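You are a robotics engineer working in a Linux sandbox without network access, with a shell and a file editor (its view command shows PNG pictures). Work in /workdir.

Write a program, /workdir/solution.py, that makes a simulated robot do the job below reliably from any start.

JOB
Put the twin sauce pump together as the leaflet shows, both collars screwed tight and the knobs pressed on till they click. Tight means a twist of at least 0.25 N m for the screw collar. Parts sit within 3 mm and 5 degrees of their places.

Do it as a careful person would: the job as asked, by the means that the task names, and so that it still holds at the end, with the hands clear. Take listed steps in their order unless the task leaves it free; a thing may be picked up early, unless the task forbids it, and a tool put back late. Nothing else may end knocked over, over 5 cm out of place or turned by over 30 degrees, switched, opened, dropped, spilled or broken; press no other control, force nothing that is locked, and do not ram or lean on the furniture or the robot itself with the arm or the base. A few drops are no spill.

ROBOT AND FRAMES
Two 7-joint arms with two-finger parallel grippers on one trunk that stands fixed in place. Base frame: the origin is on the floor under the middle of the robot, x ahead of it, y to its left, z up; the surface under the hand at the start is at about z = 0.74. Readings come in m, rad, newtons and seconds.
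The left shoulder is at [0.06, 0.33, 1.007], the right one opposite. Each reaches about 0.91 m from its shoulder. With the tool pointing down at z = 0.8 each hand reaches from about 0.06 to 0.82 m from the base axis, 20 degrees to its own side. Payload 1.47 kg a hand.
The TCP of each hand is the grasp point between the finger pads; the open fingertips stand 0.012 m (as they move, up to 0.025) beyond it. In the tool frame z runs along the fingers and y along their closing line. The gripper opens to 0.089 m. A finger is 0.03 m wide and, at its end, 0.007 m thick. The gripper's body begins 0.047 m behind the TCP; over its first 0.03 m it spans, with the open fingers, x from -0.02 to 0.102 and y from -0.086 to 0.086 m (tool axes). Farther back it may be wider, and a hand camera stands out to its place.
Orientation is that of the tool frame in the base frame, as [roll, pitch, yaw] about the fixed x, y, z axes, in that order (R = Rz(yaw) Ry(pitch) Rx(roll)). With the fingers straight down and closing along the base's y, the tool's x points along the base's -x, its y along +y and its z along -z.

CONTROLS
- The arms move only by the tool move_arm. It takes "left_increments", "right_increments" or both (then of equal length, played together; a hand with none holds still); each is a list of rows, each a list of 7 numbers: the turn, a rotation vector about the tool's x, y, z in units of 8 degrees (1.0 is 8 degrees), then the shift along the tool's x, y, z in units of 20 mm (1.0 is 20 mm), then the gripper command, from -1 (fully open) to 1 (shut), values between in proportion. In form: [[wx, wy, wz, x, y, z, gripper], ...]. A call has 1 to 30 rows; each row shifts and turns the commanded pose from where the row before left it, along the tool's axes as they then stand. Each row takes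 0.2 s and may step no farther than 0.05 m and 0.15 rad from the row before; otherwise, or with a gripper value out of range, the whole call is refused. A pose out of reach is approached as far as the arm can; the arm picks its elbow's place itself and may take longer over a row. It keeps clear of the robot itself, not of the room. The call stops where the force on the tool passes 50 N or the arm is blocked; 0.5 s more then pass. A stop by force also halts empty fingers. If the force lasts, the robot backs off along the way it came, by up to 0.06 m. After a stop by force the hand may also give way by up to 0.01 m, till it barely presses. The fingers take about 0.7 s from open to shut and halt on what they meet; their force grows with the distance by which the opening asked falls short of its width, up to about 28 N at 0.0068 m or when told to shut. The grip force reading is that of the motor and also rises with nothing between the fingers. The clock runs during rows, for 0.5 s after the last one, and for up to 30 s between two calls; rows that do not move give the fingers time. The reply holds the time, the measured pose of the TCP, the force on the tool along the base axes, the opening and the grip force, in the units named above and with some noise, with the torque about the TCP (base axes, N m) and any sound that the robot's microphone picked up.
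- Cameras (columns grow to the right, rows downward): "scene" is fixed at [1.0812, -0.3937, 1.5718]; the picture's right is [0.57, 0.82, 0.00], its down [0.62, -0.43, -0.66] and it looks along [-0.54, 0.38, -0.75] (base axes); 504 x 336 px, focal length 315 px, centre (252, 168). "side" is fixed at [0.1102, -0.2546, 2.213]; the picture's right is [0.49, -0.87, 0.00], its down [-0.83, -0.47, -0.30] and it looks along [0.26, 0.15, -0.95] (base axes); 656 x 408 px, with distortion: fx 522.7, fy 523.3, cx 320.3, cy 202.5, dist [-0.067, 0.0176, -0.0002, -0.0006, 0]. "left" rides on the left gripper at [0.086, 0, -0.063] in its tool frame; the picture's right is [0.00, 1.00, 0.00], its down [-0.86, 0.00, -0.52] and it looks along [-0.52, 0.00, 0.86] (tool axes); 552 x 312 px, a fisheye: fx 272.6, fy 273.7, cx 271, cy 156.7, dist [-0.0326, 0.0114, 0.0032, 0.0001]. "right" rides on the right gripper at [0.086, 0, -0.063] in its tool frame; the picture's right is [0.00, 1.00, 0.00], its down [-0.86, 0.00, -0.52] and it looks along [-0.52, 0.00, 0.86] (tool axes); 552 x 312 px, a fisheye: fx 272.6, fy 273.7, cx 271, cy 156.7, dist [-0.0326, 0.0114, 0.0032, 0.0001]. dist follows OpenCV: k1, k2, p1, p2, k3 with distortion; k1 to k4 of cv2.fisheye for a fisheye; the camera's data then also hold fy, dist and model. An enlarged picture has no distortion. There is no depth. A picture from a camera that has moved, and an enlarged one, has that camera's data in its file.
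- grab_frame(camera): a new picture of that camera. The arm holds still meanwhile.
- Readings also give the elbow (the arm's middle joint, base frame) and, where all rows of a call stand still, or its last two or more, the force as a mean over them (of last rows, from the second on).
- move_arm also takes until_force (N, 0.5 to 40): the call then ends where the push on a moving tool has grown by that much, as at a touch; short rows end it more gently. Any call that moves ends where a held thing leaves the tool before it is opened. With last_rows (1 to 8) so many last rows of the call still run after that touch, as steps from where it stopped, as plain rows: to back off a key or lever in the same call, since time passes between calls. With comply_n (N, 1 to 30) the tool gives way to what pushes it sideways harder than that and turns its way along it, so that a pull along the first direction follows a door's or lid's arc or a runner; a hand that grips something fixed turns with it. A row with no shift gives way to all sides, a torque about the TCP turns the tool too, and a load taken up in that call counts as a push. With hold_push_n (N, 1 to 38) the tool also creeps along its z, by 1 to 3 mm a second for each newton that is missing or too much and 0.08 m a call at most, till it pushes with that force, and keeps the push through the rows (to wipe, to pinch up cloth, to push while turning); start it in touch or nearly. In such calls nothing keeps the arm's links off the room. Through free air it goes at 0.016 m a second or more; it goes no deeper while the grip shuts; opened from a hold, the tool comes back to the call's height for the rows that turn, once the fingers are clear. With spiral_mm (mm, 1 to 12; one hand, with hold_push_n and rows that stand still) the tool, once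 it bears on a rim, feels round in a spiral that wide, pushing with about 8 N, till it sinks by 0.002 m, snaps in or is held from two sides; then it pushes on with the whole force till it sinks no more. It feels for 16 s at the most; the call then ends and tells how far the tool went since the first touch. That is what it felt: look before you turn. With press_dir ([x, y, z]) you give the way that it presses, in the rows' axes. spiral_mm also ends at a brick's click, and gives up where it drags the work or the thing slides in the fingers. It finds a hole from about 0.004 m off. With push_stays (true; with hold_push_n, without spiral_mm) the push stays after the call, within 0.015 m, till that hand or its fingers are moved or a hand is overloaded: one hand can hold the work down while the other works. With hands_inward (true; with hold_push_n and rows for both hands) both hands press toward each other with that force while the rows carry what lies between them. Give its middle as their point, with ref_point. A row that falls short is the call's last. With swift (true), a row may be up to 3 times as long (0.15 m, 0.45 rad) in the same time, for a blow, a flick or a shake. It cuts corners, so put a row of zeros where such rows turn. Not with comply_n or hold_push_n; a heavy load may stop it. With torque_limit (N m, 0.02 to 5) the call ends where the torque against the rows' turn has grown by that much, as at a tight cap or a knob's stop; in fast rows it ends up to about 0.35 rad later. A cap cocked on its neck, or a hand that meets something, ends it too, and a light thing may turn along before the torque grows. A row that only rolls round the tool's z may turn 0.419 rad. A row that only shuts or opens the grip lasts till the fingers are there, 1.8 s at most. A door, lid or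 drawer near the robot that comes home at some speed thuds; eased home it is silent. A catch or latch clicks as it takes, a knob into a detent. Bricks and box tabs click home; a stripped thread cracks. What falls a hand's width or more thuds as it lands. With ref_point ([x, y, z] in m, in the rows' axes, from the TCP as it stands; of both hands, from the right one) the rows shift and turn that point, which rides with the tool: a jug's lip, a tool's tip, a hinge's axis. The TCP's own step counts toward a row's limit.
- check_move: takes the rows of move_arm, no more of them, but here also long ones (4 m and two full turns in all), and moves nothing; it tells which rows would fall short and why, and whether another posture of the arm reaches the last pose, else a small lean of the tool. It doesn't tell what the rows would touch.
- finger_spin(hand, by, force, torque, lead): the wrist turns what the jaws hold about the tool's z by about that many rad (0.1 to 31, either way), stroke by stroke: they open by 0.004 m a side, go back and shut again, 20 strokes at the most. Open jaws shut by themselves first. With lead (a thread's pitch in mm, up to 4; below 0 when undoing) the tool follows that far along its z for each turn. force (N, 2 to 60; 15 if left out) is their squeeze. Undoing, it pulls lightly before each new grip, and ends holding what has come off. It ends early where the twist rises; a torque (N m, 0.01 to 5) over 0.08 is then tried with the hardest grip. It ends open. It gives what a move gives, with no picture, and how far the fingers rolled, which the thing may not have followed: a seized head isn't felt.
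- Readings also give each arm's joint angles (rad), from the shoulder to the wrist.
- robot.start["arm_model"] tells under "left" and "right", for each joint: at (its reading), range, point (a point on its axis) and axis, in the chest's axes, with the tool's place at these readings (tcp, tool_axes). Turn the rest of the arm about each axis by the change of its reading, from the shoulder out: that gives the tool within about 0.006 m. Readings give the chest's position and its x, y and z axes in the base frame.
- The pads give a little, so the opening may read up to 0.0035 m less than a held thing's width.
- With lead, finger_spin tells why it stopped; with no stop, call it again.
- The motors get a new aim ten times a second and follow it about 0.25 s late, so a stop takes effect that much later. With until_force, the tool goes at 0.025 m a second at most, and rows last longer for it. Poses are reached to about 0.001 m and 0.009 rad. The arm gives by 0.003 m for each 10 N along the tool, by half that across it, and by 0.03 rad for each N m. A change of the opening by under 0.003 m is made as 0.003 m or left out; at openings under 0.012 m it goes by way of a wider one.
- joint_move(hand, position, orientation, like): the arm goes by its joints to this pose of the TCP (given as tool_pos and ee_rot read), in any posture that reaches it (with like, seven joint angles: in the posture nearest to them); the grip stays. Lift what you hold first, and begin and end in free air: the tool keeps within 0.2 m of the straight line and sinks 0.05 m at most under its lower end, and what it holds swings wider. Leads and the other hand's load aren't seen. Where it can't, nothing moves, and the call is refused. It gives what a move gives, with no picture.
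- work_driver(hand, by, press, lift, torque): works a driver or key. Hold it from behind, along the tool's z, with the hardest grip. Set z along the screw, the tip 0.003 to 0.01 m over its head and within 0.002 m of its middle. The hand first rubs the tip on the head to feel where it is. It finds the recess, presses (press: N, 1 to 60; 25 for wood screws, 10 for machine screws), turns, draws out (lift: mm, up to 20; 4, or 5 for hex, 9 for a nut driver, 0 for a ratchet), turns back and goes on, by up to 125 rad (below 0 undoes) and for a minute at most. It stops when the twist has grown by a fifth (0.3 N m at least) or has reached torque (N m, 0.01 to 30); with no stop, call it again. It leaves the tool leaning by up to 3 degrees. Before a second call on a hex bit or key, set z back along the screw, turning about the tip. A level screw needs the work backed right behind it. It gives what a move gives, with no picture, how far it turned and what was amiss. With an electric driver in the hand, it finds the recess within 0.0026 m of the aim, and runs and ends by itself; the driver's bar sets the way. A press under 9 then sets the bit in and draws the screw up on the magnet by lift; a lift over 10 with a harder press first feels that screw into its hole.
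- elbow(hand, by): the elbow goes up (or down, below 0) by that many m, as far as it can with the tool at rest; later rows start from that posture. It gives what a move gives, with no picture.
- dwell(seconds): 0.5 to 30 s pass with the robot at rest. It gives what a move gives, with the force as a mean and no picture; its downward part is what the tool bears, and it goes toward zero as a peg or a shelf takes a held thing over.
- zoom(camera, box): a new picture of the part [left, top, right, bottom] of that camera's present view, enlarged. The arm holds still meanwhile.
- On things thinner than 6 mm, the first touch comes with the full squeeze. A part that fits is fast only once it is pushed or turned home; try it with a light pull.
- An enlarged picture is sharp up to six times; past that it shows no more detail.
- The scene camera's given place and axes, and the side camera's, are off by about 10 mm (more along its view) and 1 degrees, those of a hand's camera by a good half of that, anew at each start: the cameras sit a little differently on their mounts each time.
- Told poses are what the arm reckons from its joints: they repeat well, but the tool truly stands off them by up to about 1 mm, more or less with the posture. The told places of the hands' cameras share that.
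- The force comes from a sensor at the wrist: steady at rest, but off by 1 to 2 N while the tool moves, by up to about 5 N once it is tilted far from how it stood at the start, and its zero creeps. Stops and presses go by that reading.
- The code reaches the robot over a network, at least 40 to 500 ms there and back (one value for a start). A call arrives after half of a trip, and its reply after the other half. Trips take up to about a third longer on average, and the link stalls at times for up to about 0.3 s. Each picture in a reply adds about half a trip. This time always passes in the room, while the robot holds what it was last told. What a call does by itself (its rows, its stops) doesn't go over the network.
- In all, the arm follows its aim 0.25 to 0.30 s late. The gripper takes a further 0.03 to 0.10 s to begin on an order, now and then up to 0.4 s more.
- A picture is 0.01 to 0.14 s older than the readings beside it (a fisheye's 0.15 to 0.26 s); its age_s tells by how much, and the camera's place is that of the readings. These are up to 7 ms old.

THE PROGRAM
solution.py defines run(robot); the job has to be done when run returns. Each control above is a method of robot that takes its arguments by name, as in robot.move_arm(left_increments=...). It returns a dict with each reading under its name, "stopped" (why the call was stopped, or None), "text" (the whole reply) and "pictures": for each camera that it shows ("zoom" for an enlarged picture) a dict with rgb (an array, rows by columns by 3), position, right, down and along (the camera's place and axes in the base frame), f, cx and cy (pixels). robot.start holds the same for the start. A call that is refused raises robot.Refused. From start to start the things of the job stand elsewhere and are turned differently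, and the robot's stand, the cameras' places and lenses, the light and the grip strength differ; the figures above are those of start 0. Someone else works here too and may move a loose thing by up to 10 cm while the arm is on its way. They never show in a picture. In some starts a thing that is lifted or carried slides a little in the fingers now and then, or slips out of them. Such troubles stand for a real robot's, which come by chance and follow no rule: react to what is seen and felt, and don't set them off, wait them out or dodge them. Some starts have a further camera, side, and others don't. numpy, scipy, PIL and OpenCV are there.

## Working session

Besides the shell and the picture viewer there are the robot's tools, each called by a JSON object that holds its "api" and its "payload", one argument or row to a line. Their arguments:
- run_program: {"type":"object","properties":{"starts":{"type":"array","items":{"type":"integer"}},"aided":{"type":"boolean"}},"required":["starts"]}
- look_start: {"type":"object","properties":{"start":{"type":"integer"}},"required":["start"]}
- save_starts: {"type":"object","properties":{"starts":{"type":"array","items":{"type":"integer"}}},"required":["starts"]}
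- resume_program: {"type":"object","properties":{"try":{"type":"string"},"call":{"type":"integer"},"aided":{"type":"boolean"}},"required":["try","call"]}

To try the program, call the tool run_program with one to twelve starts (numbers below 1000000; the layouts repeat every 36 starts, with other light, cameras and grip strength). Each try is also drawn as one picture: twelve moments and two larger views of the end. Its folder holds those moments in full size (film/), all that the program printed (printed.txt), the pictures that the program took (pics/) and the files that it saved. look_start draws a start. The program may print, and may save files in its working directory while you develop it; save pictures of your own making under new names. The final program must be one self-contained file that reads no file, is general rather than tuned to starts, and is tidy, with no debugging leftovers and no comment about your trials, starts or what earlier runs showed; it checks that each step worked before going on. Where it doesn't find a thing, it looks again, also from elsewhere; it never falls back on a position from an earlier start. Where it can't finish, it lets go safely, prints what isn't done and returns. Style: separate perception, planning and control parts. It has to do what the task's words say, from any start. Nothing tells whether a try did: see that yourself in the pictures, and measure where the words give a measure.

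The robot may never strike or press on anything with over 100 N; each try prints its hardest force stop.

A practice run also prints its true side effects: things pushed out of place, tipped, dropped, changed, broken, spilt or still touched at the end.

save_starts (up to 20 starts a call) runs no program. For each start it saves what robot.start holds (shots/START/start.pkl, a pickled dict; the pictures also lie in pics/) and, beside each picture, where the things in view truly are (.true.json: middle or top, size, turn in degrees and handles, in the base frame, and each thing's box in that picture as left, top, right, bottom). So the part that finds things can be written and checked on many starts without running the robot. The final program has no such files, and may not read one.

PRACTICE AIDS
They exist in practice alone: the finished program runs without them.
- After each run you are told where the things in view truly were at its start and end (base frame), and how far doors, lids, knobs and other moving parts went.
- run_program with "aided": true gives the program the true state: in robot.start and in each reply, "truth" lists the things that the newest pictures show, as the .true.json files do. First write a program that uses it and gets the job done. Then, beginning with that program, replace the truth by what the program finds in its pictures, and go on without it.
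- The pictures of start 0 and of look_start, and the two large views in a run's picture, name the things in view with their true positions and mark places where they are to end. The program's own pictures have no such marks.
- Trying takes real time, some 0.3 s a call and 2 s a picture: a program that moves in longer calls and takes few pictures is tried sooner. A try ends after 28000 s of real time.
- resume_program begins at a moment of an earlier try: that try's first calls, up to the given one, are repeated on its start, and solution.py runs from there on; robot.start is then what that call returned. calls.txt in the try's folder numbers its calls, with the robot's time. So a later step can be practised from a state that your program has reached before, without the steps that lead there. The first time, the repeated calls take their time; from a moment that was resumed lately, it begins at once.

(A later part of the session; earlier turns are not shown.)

View /workdir/v/m.png

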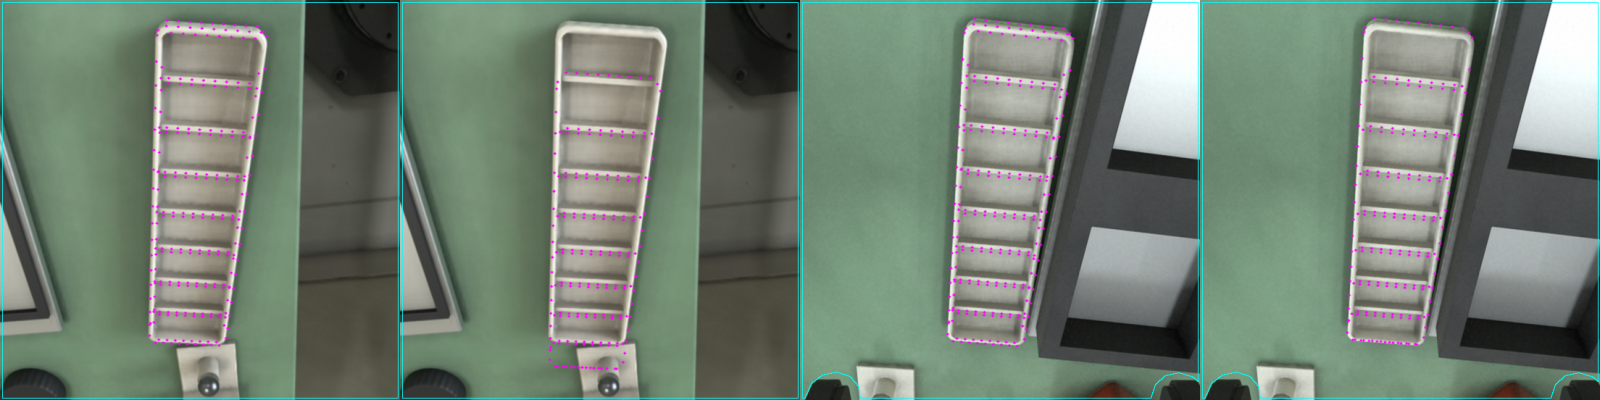

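```bash
cd /workdir; wc -l src/*.py; cat src/a_geometry.py src/b_robot.py src/c_things.py
```

```text
   140 src/a_geometry.py
   105 src/b_robot.py
   378 src/c_things.py
   122 src/d_picture.py
   150 src/e_fit.py
   122 src/f_find.py
   155 src/f_findany.py
   140 src/g_scene.py
   140 src/h_motion.py
   186 src/i_grasp.py
    95 src/j_relay.py
   108 src/k_control.py
    66 src/l_cell.py
   317 src/m_skills.py
   110 src/n_job.py
  2334 total
"""Puts the twin sauce pump together with two arms, guided by the hand cameras.

The parts of this file: geometry, models, perception, planning, control and the job.
Lengths are in m and angles in rad, except in the models' drawings, which are in mm.
"""
import contextlib
import functools
import itertools
from dataclasses import dataclass, replace

import cv2
import numpy as np
from scipy.sparse.csgraph import dijkstra
from scipy.spatial import ConvexHull
from scipy.spatial.distance import cdist
from scipy.spatial.transform import Rotation


class Trouble(Exception):
    """A step did not go as planned."""


# ======================================================================================
# Geometry
# ======================================================================================

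MM = 0.001
DEG = np.pi / 180
AHEAD, LEFT, UP = np.eye(3)


def unit(vectors):
    return vectors / np.maximum(np.linalg.norm(vectors, axis=-1, keepdims=True), 1e-12)


def wrap(angle, period=2 * np.pi):
    return (angle + period / 2) % period - period / 2


def turn(axis, angle):
    """Rotation matrices about one unit axis, for an angle or an array of them."""
    cross = np.cross(np.eye(3), axis)
    angle = np.asarray(angle, float)[..., None, None]
    return np.eye(3) + np.sin(angle) * cross + (1 - np.cos(angle)) * (cross @ cross)


def ring_round(axis, count):
    """Unit vectors at right angles to the axis."""
    first = unit(np.cross(axis, np.eye(3)[np.abs(axis).argmin()]))
    angles = np.linspace(0, 2 * np.pi, count, endpoint=False)[:, None]
    return np.cos(angles) * first + np.sin(angles) * np.cross(unit(axis), first)


def axes_round(axis):
    """A rotation whose z lies along the axis."""
    return np.c_[ring_round(axis, 4)[:2].T, unit(axis)]


def sphere_round(count):
    """Unit vectors spread evenly over all directions."""
    z, angles = np.linspace(-1, 1, 2 * count + 1)[1::2], 2.39996 * np.arange(count)
    return np.c_[np.sqrt(1 - z ** 2) * np.cos(angles), np.sqrt(1 - z ** 2) * np.sin(angles), z]


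def frame(position=(0, 0, 0), rotation=np.eye(3)):
    """4 x 4 poses; positions and rotations broadcast against each other."""
    position = np.asarray(position, float)
    pose = np.zeros(np.broadcast_shapes(position.shape[:-1], rotation.shape[:-2]) + (4, 4))
    pose[..., :3, :3], pose[..., :3, 3], pose[..., 3, 3] = rotation, position, 1
    return pose


def upright(position=(0, 0, 0), yaw=0.0):
    return frame(position, turn(UP, yaw))


def raised(pose, height):
    return frame(np.multiply.outer(height, UP)) @ pose


def transform(pose, points):
    return points @ np.swapaxes(pose[..., :3, :3], -1, -2) + pose[..., None, :3, 3]


def yaw_of(pose):
    return np.arctan2(pose[..., 1, 0], pose[..., 0, 0])


def tilt_of(pose):
    return np.arccos(np.clip(pose[..., 2, 2], -1, 1))


def rotation_vector(matrix):
    return Rotation.from_matrix(matrix).as_rotvec()


def rotation_matrix(vector):
    return Rotation.from_rotvec(vector).as_matrix()


def pointing_down(yaw, lean):
    """Tool orientation: at yaw 0 the camera is on the -x side; a positive lean lifts the camera."""
    return turn(UP, yaw) @ np.diag([-1.0, 1.0, -1.0]) @ turn(LEFT, lean)


def place_prisms(prisms, pose):
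    """Prisms are rows of x, y, yaw, half length, half width, rounding and top; they reach down without end."""
    placed = np.array(prisms, float).reshape(-1, 7)
    placed[:, :2] = placed[:, :2] @ turn(UP, yaw_of(pose))[:2, :2].T + pose[:2, 3]
    placed[:, 2] += yaw_of(pose)
    placed[:, 6] += pose[2, 3]
    return placed


def prism_distance(prisms, points):
    """Signed distance from each point to the nearest of the prisms."""
    points = np.asarray(points, np.float32)
    nearest = np.full(points.shape[:-1], np.inf, np.float32)
    for x, y, yaw, length, width, rounding, top in np.asarray(prisms, np.float32):
        dx, dy = points[..., 0] - x, points[..., 1] - y
        along = np.abs(dx * np.cos(yaw) + dy * np.sin(yaw)) - length
        across = np.abs(dy * np.cos(yaw) - dx * np.sin(yaw)) - width
        nearest = np.minimum(nearest, corner_distance(corner_distance(along, across) - rounding, points[..., 2] - top))
    return nearest


def polygon_distance(corners, points):
    """Signed distance from points in a plane to a polygon."""
    sides, offsets = np.roll(corners, -1, axis=0) - corners, points[..., None, :] - corners
    along = np.clip((offsets * sides).sum(-1) / (sides ** 2).sum(-1), 0, 1)
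    distance = np.sqrt(((offsets - along[..., None] * sides) ** 2).sum(-1).min(-1))
    level = (offsets[..., 1] >= 0) != (offsets[..., 1] >= sides[:, 1])
    before = (offsets[..., 0] * sides[:, 1] < offsets[..., 1] * sides[:, 0]) == (sides[:, 1] > 0)
    return np.where((level & before).sum(-1) % 2, -distance, distance)


def corner_distance(a, b):
    return np.sqrt(np.maximum(a, 0) ** 2 + np.maximum(b, 0) ** 2) + np.minimum(np.maximum(a, b), 0)


# ======================================================================================
# Models: the robot
# ======================================================================================

FULL_OPENING = 0.089
CAMERA_PITCH = 31 * DEG
CAMERA_POSE = frame((0.086, 0.0, -0.063), turn(LEFT, -CAMERA_PITCH) @ turn(UP, 90 * DEG))


def fingertip(opening):
    """How far the fingertips stand beyond the TCP; they swing forward as the jaws close."""
    return np.sqrt(0.055 ** 2 - (opening / 2 - 0.009) ** 2) - 0.030


def gripper_spheres(opening):
    """Rows of x, y, z and radius that cover the hand, in the tool frame."""
    half, tip = opening / 2 / MM, fingertip(opening) / MM
    finger = [(x, half + 3.5, tip - 3, 4) for x in (-11.5, -4, 4, 11.5)]
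    finger += [(x, half + 7, tip - back, 7.5) for x in (-8, 0, 8) for back in (13, 24, 35)]
    finger += [(0, half + 14, tip - 49, 14), (0, half + 28, tip - 62, 12), (0, half + 40, tip - 72, 12),
               (0, half / 2 + 30, tip - 85, 18), (0, half / 2 + 14, tip - 68, 15)]
    fingers = [(x, side * y, z, radius) for x, y, z, radius in finger for side in (-1, 1)]
    body = [(0, y, -72, 25) for y in (-32, 0, 32)] + [(0, y, -110, 35) for y in (-22, 22)]
    body += [(0, 0, -155, 45), (0, 0, -205, 45), (0, 0, -255, 48), (-45, 0, -100, 23), (-45, 0, -120, 20)]
    camera = [(90, 0, -70, 20), (88, 0, -92, 22), (58, 0, -115, 18)]
    return np.array(fingers + body + camera) * MM


def place_spheres(spheres, pose):
    return np.c_[transform(pose, spheres[:, :3]), spheres[:, 3]]


class Kinematics:
    """Forward and inverse kinematics of one arm, for whole arrays of postures at once."""

    def __init__(self, start, side):
        model, chest = start["arm_model"][side], np.array(start["chest position"])
        self.outward = 1 if side == "left" else -1
        self.reference = np.array(model["at"])
        self.limits = np.array(model["range"])
        self.points = np.array(model["point"]) + chest
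        self.axes = unit(np.array(model["axis"]))
        self.tool = frame(np.array(model["tcp"]) + chest, Rotation.from_matrix(np.array(model["tool_axes"]).T).as_matrix())
        self.shoulder = self.points[0]
        self.span = np.linalg.norm(np.diff(self.points[[0, 3, 4]], axis=0), axis=1).sum()

    def forward(self, joints):
        """A point on each joint's axis, the axes and the tool's pose."""
        rotation = np.broadcast_to(np.eye(3), joints.shape[:-1] + (3, 3))
        shift, points, axes = 0.0, [], []
        for point, axis, angle in zip(self.points, self.axes, np.moveaxis(joints - self.reference, -1, 0)):
            points.append(rotation @ point + shift)
            axes.append(rotation @ axis)
            rotation = rotation @ turn(axis, angle)
            shift = points[-1] - rotation @ point
        return np.stack(points, -2), np.stack(axes, -2), frame(shift, rotation) @ self.tool

    def inverse(self, poses, swivel):
        """Joint angles for the poses, with the elbow swung inward by swivel, and whether each was reached."""
        swivel = np.broadcast_to(swivel, len(poses))[:, None]
        offset = poses[:, :3, 3] - self.shoulder
        bearing = np.arctan2(offset[:, 1], offset[:, 0])
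        joints = np.tile([0, 0.3, 0, 1.6, 0, 1.2, 0], (len(poses), 1))
< truncated lines 260-369 >
        edges = np.vstack([rows for rows, _ in contours])
        self.edges = np.c_[transform(pose, edges[:, :3]), edges[:, 3:6] @ pose[:3, :3].T, edges[:, 6:]]
        self.creases = np.concatenate([np.full(len(rows), crease) for rows, crease in contours])
        self.rim = self.edges[self.edges[:, 9] == 0, :3]

    def distance(self, points):
        local = transform(np.linalg.inv(self.pose), points)
        offset = corner_distance(*np.moveaxis(np.abs(local[..., :2]) - self.core, -1, 0))
        return polygon_distance(self.profile.astype(np.float32), np.stack([offset, local[..., 2]], -1).astype(np.float32))


def solid(offset, bottom, top, **placing):
    return Body((INSIDE, bottom), (offset, bottom), (offset, top), (INSIDE, top), **placing)


def tube(inner, outer, bottom, top, **placing):
    return Body((inner, bottom), (outer, bottom), (outer, top), (inner, top), **placing)


def basin(length, width, top):
    return Body((INSIDE, 0), (3.3, 0), (5, 1.7), (5, top), (2.15, top), (2.15, 4), (1.15, 3), (INSIDE, 3), length=length - 5, width=width - 5)


def body_distance(bodies, points):
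    return np.min([body.distance(points) for body in bodies], 0)


class Shape:
    """Edge samples. Those of bodies show where nothing hides them, and where they are a crease or an outline."""
    BEHIND, BEFORE = np.array([1.2, 2.5, 4]) * MM, -np.r_[1.2, 2.5, 4:110:2] * MM

    def __init__(self, edges=None, bodies=()):
        self.edges, self.bodies = np.vstack([body.edges for body in bodies]) if bodies else edges, bodies
        self.usual_count = len(self.seen_from(np.array([0.1, 0.2, 0.3]))[0])

    def seen_from(self, eye):
        """The points and tangents that show."""
        rays = unit(self.edges[:, :3] - eye)
        points = self.edges[:, :3] + self.edges[:, 9:] * unit(np.cross(self.edges[:, 3:6], rays))
        shown = (rays * self.edges[:, 6:9]).sum(1) >= 0

        def clear(chosen, steps):
            return body_distance(self.bodies, points[chosen] + steps[:, None, None] * rays[chosen]).min(0) > -0.35 * MM

        if self.bodies:
            shown = np.concatenate([body.creases for body in self.bodies]) | clear(shown, self.BEHIND)
            shown &= body_distance(self.bodies, points) < 0.3 * MM
            for steps in np.split(self.BEFORE, [2]):
                shown[shown] = clear(shown, steps)
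        return points[shown], self.edges[shown, 3:6]


@dataclass(frozen=True, eq=False)
class Kind:
    """What a kind of thing looks like and the room it takes. Its edges and prisms hold while it stands upright."""
    name: str
    edges: np.ndarray
    prisms: list
    skin: np.ndarray  # Samples that show its colour from any side.
    colour: tuple  # Against the table's: log red to green, log blue to green, least and most log brightness.
    symmetry: int = 0  # Turns about the vertical that leave it the same; 0 if it is round.
    bodies: tuple = ()  # For the parts that may fall.
    wire: np.ndarray = None  # The edges of a part that is seen through.

    def standing(self):
        return Shape(self.edges)

    def all_round(self):
        return Shape(bodies=self.bodies) if self.wire is None else Shape(self.wire)

    def hull(self):
        return np.vstack([self.edges[:, :3], underside(self)[:, :3]])

    def husk(self):
        """Points over its outside, as spheres without size."""
        return np.vstack([underside(self), np.c_[self.rim, 0 * self.rim[:, 0]][::len(self.rim) // 40 + 1]])

    def rim(self):
        return np.vstack([body.rim for body in self.bodies])

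    def steady_sides(self):
        """The directions that may point down while it lies on a level top."""
        planes = ConvexHull(self.rim - self.flesh.mean(0)).equations
        feet = -planes[:, :3] * planes[:, 3:]
        return planes[(feet @ planes[:, :3].T + planes[:, 3]).max(1) < 0.02 * MM, :3]

    def middle(self):
        return (self.bodies[0].rim.min(0) + self.bodies[0].rim.max(0)) / 2

    def radius(self):
        return np.linalg.norm(self.rim - self.middle, axis=1).max()

    def flesh(self):
        """Points spread through its bodies."""
        points = np.random.default_rng(0).uniform(self.hull.min(0), self.hull.max(0), (6000, 3))
        return points[body_distance(self.bodies, points) < -0.5 * MM][:120]


TABLE_HEIGHT = 0.74
GREY, BLACK = (0.18, 0.16, -0.5, 0.7), (0.18, 0.18, -1.2, -0.4)
STAND = Kind(
    "stand", symmetry=1, colour=BLACK, skin=rectangle(108, 49, 44, y=42.7),
    edges=np.vstack([rectangle(115, 55, 44, y=42.7), rectangle(115, 55, 12, -1, y=42.7),
                     *(rectangle(43.4, 43.4, z, facing, x, 42.7) for x in (-60, 60) for z, facing in ((44, 0), (12, 1))),
                     *(rectangle(108.2, 35.1, z, facing, y=-63.7) for z, facing in ((17, 1), (12, -1))),
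                     *(rectangle(101.2, 28.5, z, facing, y=-63.7) for z, facing in ((17, -1), (12, 1)))]),
    prisms=[box(125, 102.5, 12), box(115, 55, 44, y=42.7), box(108, 35, 17, y=-63.7)])
LEAFLET = Kind(
    "leaflet", symmetry=1, colour=(0.2, 0.1, -0.2, 0.9), skin=line((3, -200, 10), (3, 200, 10)),
    edges=np.vstack([line((0, -210, 5), (0, 210, 5), count=40),
                     *(line((0, y, 5), end) for y in (-210, 210) for end in ((120, y, 4), (100, y, 178)))]),
    prisms=[box(95 - 7.5 * i, 211, 31 + 26 * i, x=95 + 7.5 * i) for i in range(10)])
RACK = Kind(
    "rack", symmetry=1, colour=GREY, skin=rectangle(70, 17, 22, x=102),
    edges=np.vstack([rectangle(79.7, 21.6, 22.4, 1, x=102.2), ring(12, 22.4, -1, 50, 16), ring(12, 22.4, -1, 100, 16),
                     ring(7.7, 22.4, -1, 157.2, 12), line((-17.9, -21.6, 5), (-17.9, 21.6, 5))]),
    prisms=[box(100, 21.6, 5.2, x=82), box(79.7, 21.6, 22.5, x=102.2), post(7.5, 21)])
TRAY = Kind(
    "drip tray", symmetry=2, colour=GREY, skin=np.vstack([rectangle(80, 12, 10), line((-90, 0, 10), (90, 0, 10))]),
    edges=np.vstack([rectangle(100, 27, 17.8, 1), rectangle(97.3, 24.3, 18, -1), rectangle(98, 25, 2, -1, rounding=2)]),
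    prisms=[box(100, 27, 18)],
    bodies=(basin(100, 27, 18), *(solid(0, 0.5, 16, length=1.2, width=24.5, pose=frame((x * MM, 0, 0))) for x in range(-75, 76, 25))))
RED_TUB = Kind(
    "red tub", symmetry=4, colour=(1.27, -0.21, -1.9, -0.5), skin=rectangle(40, 40, 75),
    edges=np.vstack([rectangle(41.9, 41.9, 94.6), rectangle(39.05, 39.05, 94.6), rectangle(39, 39, 3, -1, rounding=3)]),
    prisms=[*(box(1.5, 42, 95, x=x) for x in (-40.5, 40.5)), *(box(42, 1.5, 95, y=y) for y in (-40.5, 40.5))],
    bodies=(basin(42, 42, 94.7),))
BROWN_TUB = replace(RED_TUB, name="brown tub", colour=(0.5, -0.13, -2.0, -0.5))
LID = Kind(
    "lid", symmetry=1, colour=GREY, skin=np.vstack([rectangle(35, 35, 6), line((0, -50, 17), (0, -105, 17), count=16)]),
    edges=np.vstack([rectangle(43.9, 43.9, 8), rectangle(44, 44, 5, -1), ring(20, 33), ring(16.1, 32.6),
                     shaft(4, (0, -45, 16.5), (0, -100, 16.5))]),
    prisms=[box(44, 44, 8), post(21, 33), box(4.2, 47, 21.5, y=-66)],
    bodies=(solid(0, 5, 8, length=44, width=44), tube(0, 3, 0, 5, length=35.5, width=35.5),
            Body((16.2, 5), (20.2, 8), (20.2, 32.8), (16.2, 32.8)), solid(4, 20, 110, pose=frame((0, 0, 16.5 * MM), turn(AHEAD, 90 * DEG)))))
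BARREL = Kind(
    "barrel", colour=(-0.18, 0.51, -0.8, 0.4), skin=ring(15.5, 106),
    edges=np.vstack([ring(19, 108), ring(11.5, 106.6), ring(19, 105, -1), shaft(14.8, (0, 0, 38), (0, 0, 80)),
                     ring(15, 34.7, -1), ring(6.5, 0, -1, count=16)]),
    prisms=[post(19.1, 108)],
    bodies=(Body((4, 0), (6.5, 0), (6.5, 24.5), (14.9, 34.7), (14.9, 105), (19, 105), (19, 108), (11.8, 108), (11.8, 40), (4, 35)),))
BALL = Kind(
    "ball", colour=(0.15, 0.16, -1.2, -0.1), skin=ring(4.5, 8), edges=globe(7.95, 7.9), wire=globe(7.95, 7.9),
    prisms=[post(8, 16)], bodies=(Body((INSIDE, 0), (3.3, 0), (8, 4.7), (8, 11.3), (3.3, 16), (INSIDE, 16)),))
SPRING = Kind(
    "spring", colour=(0.14, 0.14, -0.8, 0.5), skin=np.vstack([ring(9.5, z, count=12) for z in (10, 20, 30)]),
    edges=np.vstack([hoop(9.7, 35.2, 0.8), hoop(9.7, 1, 0.8, -1), shaft(10.4, (0, 0, 0), (0, 0, 36))]),
    wire=np.vstack([hoop(9.7, 0.8, 0.8), coil(9.7, 0.8, 35.2, 5, 0.8), hoop(9.7, 35.2, 0.8)]),
    prisms=[post(10.5, 36)], bodies=(tube(8, 10.5, 0, 36),))
SPRING_END_FOR_END = frame((0, 0, 36 * MM), turn(AHEAD, np.pi))
PLUNGER = Kind(
    "plunger", colour=GREY, skin=np.vstack([ring(8.5, 12, count=12), ring(2, 74, count=8)]),
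    edges=np.vstack([ring(11, 12), ring(10.9, 1, -1), ring(11, 5, -1), ring(11, 7.9, -1),
                     ring(6, 73.6, -1, count=24), ring(4.5, 75.1, count=24), shaft(6, (0, 0, 22), (0, 0, 72))]),
    prisms=[post(11, 12.5), post(6, 75.5)], bodies=(solid(6, 2, 75), solid(11, 0, 5), solid(11, 7.9, 12.2)))
COLLAR = Kind(
    "collar", colour=BLACK, skin=ring(16, 12),
    edges=np.vstack([ring(24.1, 16.6), ring(24.8, 0, -1), ring(7.15, 16.6, count=24)]),
    prisms=[post(25, 17)], bodies=(Body((22, 0), (24.7, 0), (24.7, 16.4), (7.15, 16.4), (7.15, 14), (22, 14)),))
KNOB = Kind(
    "knob", colour=(0.34, -0.8, -0.3, 0.7), skin=ring(9, 12),
    edges=np.vstack([ring(17, 14), ring(16.9, 0, -1), ring(13, 18)]),
    prisms=[post(17, 18.5)], bodies=(Body((6.3, 0), (17, 0), (17, 14), (13, 18), (INSIDE, 18), (INSIDE, 10), (6.3, 10)),))


@dataclass(eq=False)
class Thing:
    kind: Kind
    pose: np.ndarray
    assembled: bool = False

    @property
    def position(self):
        return self.pose[:3, 3]

    @property
    def middle(self):
        return transform(self.pose, self.kind.middle[None])[0]

    @property
    def foot(self):
        """The height of its lowest point."""
        return transform(self.pose, self.kind.rim)[:, 2].min()

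    @property
    def stands(self):
        return tilt_of(self.pose) < 4 * DEG

    @property
    def shape(self):
        return self.kind.standing if self.stands else self.kind.all_round

    @property
    def prisms(self):
        if self.stands:
            return place_prisms(self.kind.prisms, self.pose)
        rims = [transform(self.pose, body.rim).astype(np.float32) for body in self.kind.bodies]
        covers = [(*cv2.minAreaRect(rim[:, :2].copy()), rim[:, 2].max()) for rim in rims]
        return np.array([(*centre, angle * DEG, size[0] / 2, size[1] / 2, 0, top) for centre, size, angle, top in covers])

    @property
    def hull(self):
        return transform(self.pose, self.kind.hull)


def underside(kind):
    """Points over the kind's foot, as spheres without size."""
    spheres = []
    for x, y, _, length, width, rounding, _ in kind.prisms:
        xs, ys = (np.linspace(-half, half, int(np.ceil(half / (12 * MM))) + 1) for half in (length, width))
        rim = rounding * ring_round(UP, 8)[:, :2] if rounding else np.zeros((1, 2))
        spheres += [(x + a + c, y + b + d, 0, 0) for a, b, (c, d) in itertools.product(xs, ys, rim)]
    return np.array(spheres)


def prisms_of(things):
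    return np.vstack([np.zeros((0, 7)), *(thing.prisms for thing in things)])


# ======================================================================================
# Models: how the parts are held and where they go
# ======================================================================================

@dataclass(frozen=True)
class Handling:
    width: float  # Between the pads.
    lowest: float  # The fingertips stay this far over the part's foot.
    release: float  # The hand takes it down to this height over its seat.
    entry: float  # From this height over its seat on, it is within what it goes into.
    narrows: tuple = ()  # At these heights it may catch.
    sites: tuple = ((0.0, 0.0, 0.0),)  # The x, y and heading of the grip on the part.


def handling_in_mm(width, lowest, release, entry, *narrows, **rest):
    return Handling(width * MM, lowest * MM, release * MM, entry * MM, tuple(height * MM for height in narrows), **rest)


TUB_WALLS = tuple((x * MM, y * MM, 0.0) for x in (0, -12, 12) for y in (-40.5, 40.5))
LID_HEADINGS = tuple((0.0, 0.0, (side + off) * DEG) for side in (-90, 90) for off in range(-30, 31, 10))
HANDLING = {
    TRAY: handling_in_mm(54, 7.5, 0, 5, 5, 0),
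    RED_TUB: handling_in_mm(3, 68, 0, 32, 32, 0, sites=TUB_WALLS),
    BROWN_TUB: handling_in_mm(3, 68, 0, 32, 32, 0, sites=TUB_WALLS),
    LID: handling_in_mm(42, 11, 0, 5, 5, 0, sites=LID_HEADINGS),
    BARREL: handling_in_mm(37, 96, 11.5, 105, 76),
    BALL: handling_in_mm(16, 1, 74.5, 73),
    SPRING: handling_in_mm(21, 19, 39.5, 56, 56),
    PLUNGER: handling_in_mm(11.5, 48, 1, 21, 20),
    COLLAR: handling_in_mm(50, 3, 6.8, 69, 55.5, 12, 6.8),
    KNOB: handling_in_mm(33.6, 2.5, 1.5, 9.5, 9.5, 1.5),
}


# Where a part that has fallen can be taken: the middle between the pads, their closing line and the width.
TUB_PINCHES = (((0, 0, 35), LEFT, 84), ((0, 40.5, 86), LEFT, 3))
PINCHES = {
    TRAY: (((38, 0, 9), LEFT, 54), ((38, 18, 9), UP, 18), ((38, -18, 9), UP, 18)),
    RED_TUB: TUB_PINCHES,
    BROWN_TUB: TUB_PINCHES,
    LID: (((0, -68, 16.5), AHEAD, 8), ((0, -90, 16.5), AHEAD, 8), ((0, -68, 16.5), UP, 8),
          ((34, 0, 4), UP, 8), ((-34, 0, 4), UP, 8), ((0, 34, 4), UP, 8)),
    BARREL: (((0, 0, 58), LEFT, 29.6),),
    BALL: (((0, 0, 8), LEFT, 16),),
    SPRING: (((0, 0, 7), LEFT, 21),),
    PLUNGER: (((0, 0, 29), LEFT, 11.7), ((0, 0, 6), LEFT, 22)),
    COLLAR: (((0, 0, 8), LEFT, 50),),
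    KNOB: (((0, 0, 7), LEFT, 33.8),),
}


@dataclass(eq=False)
class Seat:
    """The place of one part, told from the part that it is lined up with."""
    kind: Kind
    base: "Seat"
    offset: tuple
    guide: "Seat" = None  # A part that it slides down along.
    thing: Thing = None

    @property
    def bases(self):
        return [seat.thing for seat in (self.base, self.guide) if seat]

    @property
    def pose(self):
        return self.base.thing.pose @ frame(np.multiply(self.offset, MM))


def leaflet_steps(stand):
    """The leaflet's steps in their order, each a list of seats."""
    base = Seat(STAND, None, (0, 0, 0), thing=stand)
    tubs = [Seat(RED_TUB, base, (-60, 42.7, 12)), Seat(BROWN_TUB, base, (60, 42.7, 12))]
    lids = [Seat(LID, tub, (0, 0, 89.6)) for tub in tubs]
    barrels = [Seat(BARREL, lid, (0, 0, -72.4)) for lid in lids]
    balls, springs, plungers = ([Seat(kind, barrel, (0, 0, z)) for barrel in barrels]
                                for kind, z in ((BALL, 35), (SPRING, 52), (PLUNGER, 87.5)))
    collars = [Seat(COLLAR, lid, (0, 0, 21.1), guide=plunger) for lid, plunger in zip(lids, plungers)]
    knobs = [Seat(KNOB, plunger, (0, 0, 66)) for plunger in plungers]
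    return [[Seat(TRAY, base, (0, -63.7, 12))], tubs, lids, barrels, balls, springs, plungers, collars, knobs]
```

```bash
cd /workdir; cat src/d_picture.py src/e_fit.py
```

```text
# ======================================================================================
# Perception: pictures
# ======================================================================================

class Camera:
    """A hand camera: its lens, and how it truly sits on its mount."""

    def __init__(self, data):
        self.focal = np.array([data["f"], data["fy"]])
        self.centre = np.array([data["cx"], data["cy"]])
        self.distortion = np.array(data["dist"])
        self.size = np.array(data["rgb"].shape[1::-1])
        self.mount = np.eye(4)

    def pixels(self, local):
        """Where points, given in the camera's axes, fall in the fisheye frame."""
        off_axis = np.hypot(local[..., 0], local[..., 1])
        angle = np.arctan2(off_axis, local[..., 2])
        bent = angle * np.polyval([*self.distortion[::-1], 1], angle ** 2)
        return self.centre + self.focal * local[..., :2] * (bent / np.maximum(off_axis, 1e-9))[..., None]

    def zoom_box(self, hand, points):
        """The box whose enlargement, a square as wide as the box, shows the points."""
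        local = unit(transform(np.linalg.inv(hand @ CAMERA_POSE @ self.mount), points))
        plane = local[:, :2] / np.maximum(local[:, 2:], 0.5)
        middle = np.clip((plane.min(0) + plane.max(0)) / 2, (-0.9, -0.5), (0.9, 0.5))
        half = max(np.abs(plane - middle).max(), 0.17) * np.array([1, 0.1])
        corners = self.pixels(np.array([(*(middle - half), 1), (*(middle + half), 1)]))
        ends = np.clip([corners.min(0) - (0, 4), corners.max(0) + (0, 4)], 0, self.size)
        return np.round(ends).astype(int).ravel().tolist()


class Picture:
    """One picture, with the camera's pose and a mask of what the robot itself does not hide."""

    def __init__(self, data, camera, robot_spheres):
        self.camera, self.fisheye = camera, data.get("model") == "fisheye"
        self.rgb = cv2.GaussianBlur(data["rgb"].astype(np.float32), (0, 0), 0.7)
        self.focal, self.centre = data["f"], np.array([data["cx"], data["cy"]])
        axes = np.array([data["right"], data["down"], data["along"]]).T
        self.told = frame(data["position"], Rotation.from_matrix(axes).as_matrix())
        self.robot_spheres = robot_spheres
        self.mask_robot()

    @property
    def pose(self):
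        return self.told @ self.camera.mount

    @property
    def eye(self):
        return self.pose[:3, 3]

    def project(self, points, pose=None):
        pose = self.pose if pose is None else pose
        local = (points - pose[:3, 3]) @ pose[:3, :3]
        if self.fisheye:
            return self.camera.pixels(local) - 0.5
        return self.centre - 0.5 + self.focal * local[..., :2] / np.maximum(local[..., 2:], 1e-3)

    def table_colour(self):
        green = greenness(self.rgb) * self.free
        return np.median(self.rgb[green >= 0.6 * np.percentile(green[green >= 0], 90)], 0)

    def tints(self, rgb):
        """Log red to green, log blue to green and log brightness, against the table's."""
        red, green, blue = np.moveaxis(np.log((rgb + 10) / (self.table_colour + 10)), -1, 0)
        return np.stack([red - green, blue - green, green], -1)

    def colours(self, points):
        """The tints at those of the points that are in view."""
        pixels = self.project(points)
        return self.tints(sample(self.rgb, pixels))[sample(self.free, pixels) > 0.99]

    def edges(self, blur):
        if blur not in self.edge_fields:
            self.edge_fields[blur] = edge_field(self.rgb, blur) * self.free[..., None]
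        return self.edge_fields[blur]

    def mask_robot(self):
        self.edge_fields = {}
        self.free = np.zeros(self.rgb.shape[:2], np.float32)
        self.free[3:-3, 3:-3] = 1
        for *centre, radius in self.robot_spheres:
            ray = centre - self.eye
            if ray @ self.pose[:3, 2] > 1.5 * radius:
                outline = self.project(centre + (radius + 2 * MM) * ring_round(ray, 12))
                cv2.fillConvexPoly(self.free, np.round(outline).astype(np.int32), 0)


def sample(image, pixels):
    """The image's values at an array of pixel positions; zero outside it."""
    flat = np.asarray(pixels, np.float32).reshape(-1, pixels.shape[-2], 2)
    return cv2.remap(image, flat, None, cv2.INTER_LINEAR).reshape(pixels.shape[:-1] + image.shape[2:])


def edge_field(rgb, blur):
    """Two channels that hold each edge's doubled direction, of length near 1 at any clear edge."""
    smooth = np.log(cv2.GaussianBlur(rgb, (0, 0), blur) + 25)
    gx, gy = (cv2.Sobel(smooth, -1, *order, scale=blur / 8) for order in ((1, 0), (0, 1)))
    xx, yy, xy = ((a * b) @ np.ones(3, np.float32) for a, b in ((gx, gx), (gy, gy), (gx, gy)))
    return np.dstack([xx - yy, 2 * xy]) / (xx + yy + 0.07 ** 2)[..., None]


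def greenness(rgb):
    return (rgb[..., 1] - np.maximum(rgb[..., 0], rgb[..., 2])) / (rgb[..., 1] + 10)


def find_table(pictures, height):
    """The least and greatest x and y of the green table top, as far as the pictures show it."""
    xs, ys = np.arange(0.1, 1.2, 4 * MM), np.arange(-0.9, 0.9, 4 * MM)
    grid = np.stack(np.meshgrid(xs, ys, [height], indexing="ij"), -1)[:, :, 0]
    green = np.zeros(grid.shape[:2], bool)
    for picture in pictures:
        pixels = picture.project(grid)
        level = greenness(sample(picture.rgb, pixels)) * (sample(picture.free, pixels) > 0.99)
        green |= level > 0.6 * np.percentile(level[level > 0], 75)
    green = cv2.morphologyEx(green.astype(np.uint8), cv2.MORPH_OPEN, np.ones((3, 3))) > 0
    rows, columns = green.sum(1) > 60, green.sum(0) > 40
    return np.array([[xs[rows].min(), ys[columns].min()], [xs[rows].max(), ys[columns].max()]])


# ======================================================================================
# Perception: fitting a model's edges to pictures
# ======================================================================================

NO_PRISMS = np.zeros((0, 7))


def doubled(normals):
    return np.stack([normals[..., 0] ** 2 - normals[..., 1] ** 2, 2 * normals[..., 0] * normals[..., 1]], -1)


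class Outline:
    """The edges that a thing at some pose would show in one picture."""

    def __init__(self, shape, pose, picture, blockers=NO_PRISMS):
        eye = transform(np.linalg.inv(pose), picture.eye[None])
        points, directions = shape.seen_from(eye)
        places = transform(pose, points)
        pixels = picture.project(places)
        tangents = unit(picture.project(transform(pose, points + 1e-4 * directions)) - pixels)
        shown = sample(picture.free, pixels) > 0.99
        if len(blockers):
            sight = places + np.geomspace(2 * MM, 0.25, 40)[:, None, None] * unit(picture.eye - places)
            shown &= prism_distance(blockers, sight).min(0) > -0.3 * MM
        self.picture, self.points, self.pixels = picture, points[shown], pixels[shown]
        self.tangents, self.normals = tangents[shown], tangents[shown, ::-1] * (-1, 1)
        self.pixel_size = np.linalg.norm(points - eye, axis=1).mean() / picture.focal

    def __len__(self):
        return len(self.points)

    def match(self, reach):
        """Finds the picture's edge within reach of each sample: its offset in pixels and its clearness."""
        reach = max(reach / self.pixel_size, 1.5)
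        offsets = np.arange(-np.ceil(reach) - 1, np.ceil(reach) + 1.1, 0.5)
        across = self.pixels[:, None] + offsets[:, None] * self.normals[:, None]
        profile = np.mean([sample(self.picture.rgb, across + along * self.tangents[:, None]) for along in (-2, -1, 0, 1, 2)], 0)
        slope = np.linalg.norm(profile[:, 2:] - profile[:, :-2], axis=2)
        before, middle, after = slope[:, :-2], slope[:, 1:-1], slope[:, 2:]
        appeal = ((middle >= before) & (middle >= after)) * middle * np.exp(-(offsets[2:-2] / reach) ** 2)
        best = np.arange(len(self)), appeal.argmax(1)
        bend = np.minimum(before[best] - 2 * middle[best] + after[best], -1e-6)
        self.offsets = offsets[2:-2][best[1]] + np.clip(0.25 * (before[best] - after[best]) / bend, -0.25, 0.25)
        contrast = middle[best] * (appeal[best] > 0) / (profile.mean((1, 2)) + 60)
        self.weights = np.clip(contrast / 0.03 - 0.6, 0, 1)
        return self

    def hits(self, tolerance):
        """For each sample, from 0 to 1: whether a clear edge lies within the tolerance."""
        self.match(2 * tolerance)
        return self.weights * (np.abs(self.offsets) < max(tolerance / self.pixel_size, 0.8))

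    def misfit(self, pose, mount):
        """How far, in pixels, the samples would lie from their matched edges."""
        pixels = self.picture.project(transform(pose, self.points), self.picture.told @ mount)
        return ((pixels - self.pixels) * self.normals).sum(1) - self.offsets


def outlines(shape, pose, pictures, blockers=NO_PRISMS):
    return [outline for outline in (Outline(shape, pose, picture, blockers) for picture in pictures) if len(outline) > 5]


def nudge(change):
    """The pose for a shift and a rotation vector."""
    return frame(change[..., :3], rotation_matrix(change[..., 3:]))


def robust_step(misfit, weights, change, spread, tolerance):
    """Improves the change so that the misfits vanish, outliers aside; spread is its likely size."""
    residuals = misfit(change)
    jacobian = np.zeros((len(residuals), len(change)))
    for i in np.flatnonzero(spread):
        jacobian[:, i] = (misfit(change + 0.01 * spread * (np.arange(len(change)) == i)) - residuals) / 0.01
    scaled, step = change / np.where(spread > 0, spread, np.inf), np.zeros(len(change))
    for _ in range(8):
        weighted = jacobian.T * weights / (1 + ((residuals + jacobian @ step) / tolerance) ** 2) / 1.5 ** 2
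        step = -np.linalg.solve(weighted @ jacobian + np.eye(len(change)), weighted @ residuals + scaled)
    return change + step * spread


def search(shape, pose, pictures, ranges, step, about=None, blockers=NO_PRISMS):
    """The best pose on a grid: ranges are three shifts and three turns, either way, in the frame about."""
    about = pose if about is None else about
    local = np.linalg.inv(about) @ pose
    size = np.linalg.norm(transform(local, shape.edges[:, :3]), axis=1).mean()
    steps = step / np.array([1, 1, 1, size, size, size])
    axes = [np.arange(-round(extent / pitch), round(extent / pitch) + 1) * pitch for extent, pitch in zip(ranges, steps)]
    poses = about @ nudge(np.array(list(itertools.product(*axes)))) @ local
    scores = np.zeros(len(poses))
    for outline in outlines(shape, pose, pictures, blockers):
        picture = outline.picture
        strength = picture.edges(0.8 * 1.5 ** round(np.log(max(0.6 * step / outline.pixel_size, 1)) / np.log(1.5)))
        scores += (sample(strength, picture.project(transform(poses, outline.points))) * doubled(outline.normals)).sum((1, 2))
    return poses[scores.argmax()] if scores.any() else pose


def refine(shape, pose, pictures, spread, reach=1.5 * MM, about=None, blockers=NO_PRISMS):
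    """Fits the pose closely; spread gives the likely shifts and turns in the frame about."""
    about = pose if about is None else about
    local, change = np.linalg.inv(about) @ pose, np.zeros(6)
    for part in (1, 0.7, 0.5, 0.35):
        seen = [outline.match(part * reach) for outline in outlines(shape, about @ nudge(change) @ local, pictures, blockers)]
        if not seen:
            break
        change = robust_step(
            lambda c: np.concatenate([o.misfit(about @ nudge(c) @ local, o.picture.camera.mount) for o in seen]),
            np.concatenate([o.weights for o in seen]), change, np.array(spread, float),
            max(0.25 * part * reach / seen[0].pixel_size, 0.5))
    return about @ nudge(change) @ local


def support(shape, pose, pictures, blockers=NO_PRISMS, tolerance=0.5 * MM):
    """The share of the visible edge samples that the pictures bear out; less if hardly any are visible.

    Edges of the worst direction count extra, so that a thing does not pass for one shifted along its length.
    """
    seen, total = outlines(shape, pose, pictures, blockers), 0.0
    for outline in seen:
        hits = outline.hits(tolerance)
        across = (outline.normals @ ring_round(UP, 24)[:12, :2].T) ** 8
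        total += len(outline) * np.sqrt(hits.mean() * ((hits @ across + hits.mean()) / (across.sum(0) + 1)).min())
    return total / max(sum(map(len, seen)), shape.usual_count * (1.25 if len(pictures) > 1 else 0.25))


def evidence(shape, pose, pictures, blockers, bonus=0.0):
    """Edge samples borne out less those that are not: of two poses with one outline, the one that explains more wins."""
    return sum((outline.hits(0.7 * MM) + bonus - 0.55).sum() for outline in outlines(shape, pose, pictures, blockers))


def calibrate(camera, stand, close, wide):
    """Finds how the camera sits on its mount, together with the stand's pose, from pictures of the stand."""
    found = []
    for picture in close:
        pose = search(STAND.standing, stand, [picture], (27 * MM, 27 * MM, 27 * MM, 0, 0, 3 * DEG), 4.5 * MM)
        pose = search(STAND.standing, pose, [picture], (4 * MM, 4 * MM, 8 * MM, 0, 0, 2 * DEG), 2 * MM)
        found.append(refine(STAND.standing, pose, [picture], [5 * MM] * 3 + [1 * DEG] * 3, 3 * MM))
    seen = [outline.match(1.5 * MM) for pose, picture in zip(found, close) for outline in outlines(STAND.standing, pose, [picture])]
    spread = np.array([20 * MM, 20 * MM, 1 * MM, 0, 0, 3 * DEG] + [10 * MM] * 3 + [1 * DEG] * 3)
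    change = np.zeros(12)
    for reach in np.array([5, 4, 3, 2, 1.5, 1, 0.7]) * MM:
        for tolerance in (8, 2, 0.25 * reach / seen[0].pixel_size):
            change = robust_step(lambda c: np.concatenate([o.misfit(stand @ nudge(c[:6]), nudge(c[6:])) for o in seen]),
                                 np.concatenate([o.weights for o in seen]), change, spread, tolerance)
        camera.mount = nudge(change[6:])
        for picture in close + wide:
            picture.mask_robot()
        seen = [outline.match(reach) for outline in outlines(STAND.standing, stand @ nudge(change[:6]), close + wide)]
    return stand @ nudge(change[:6])
```

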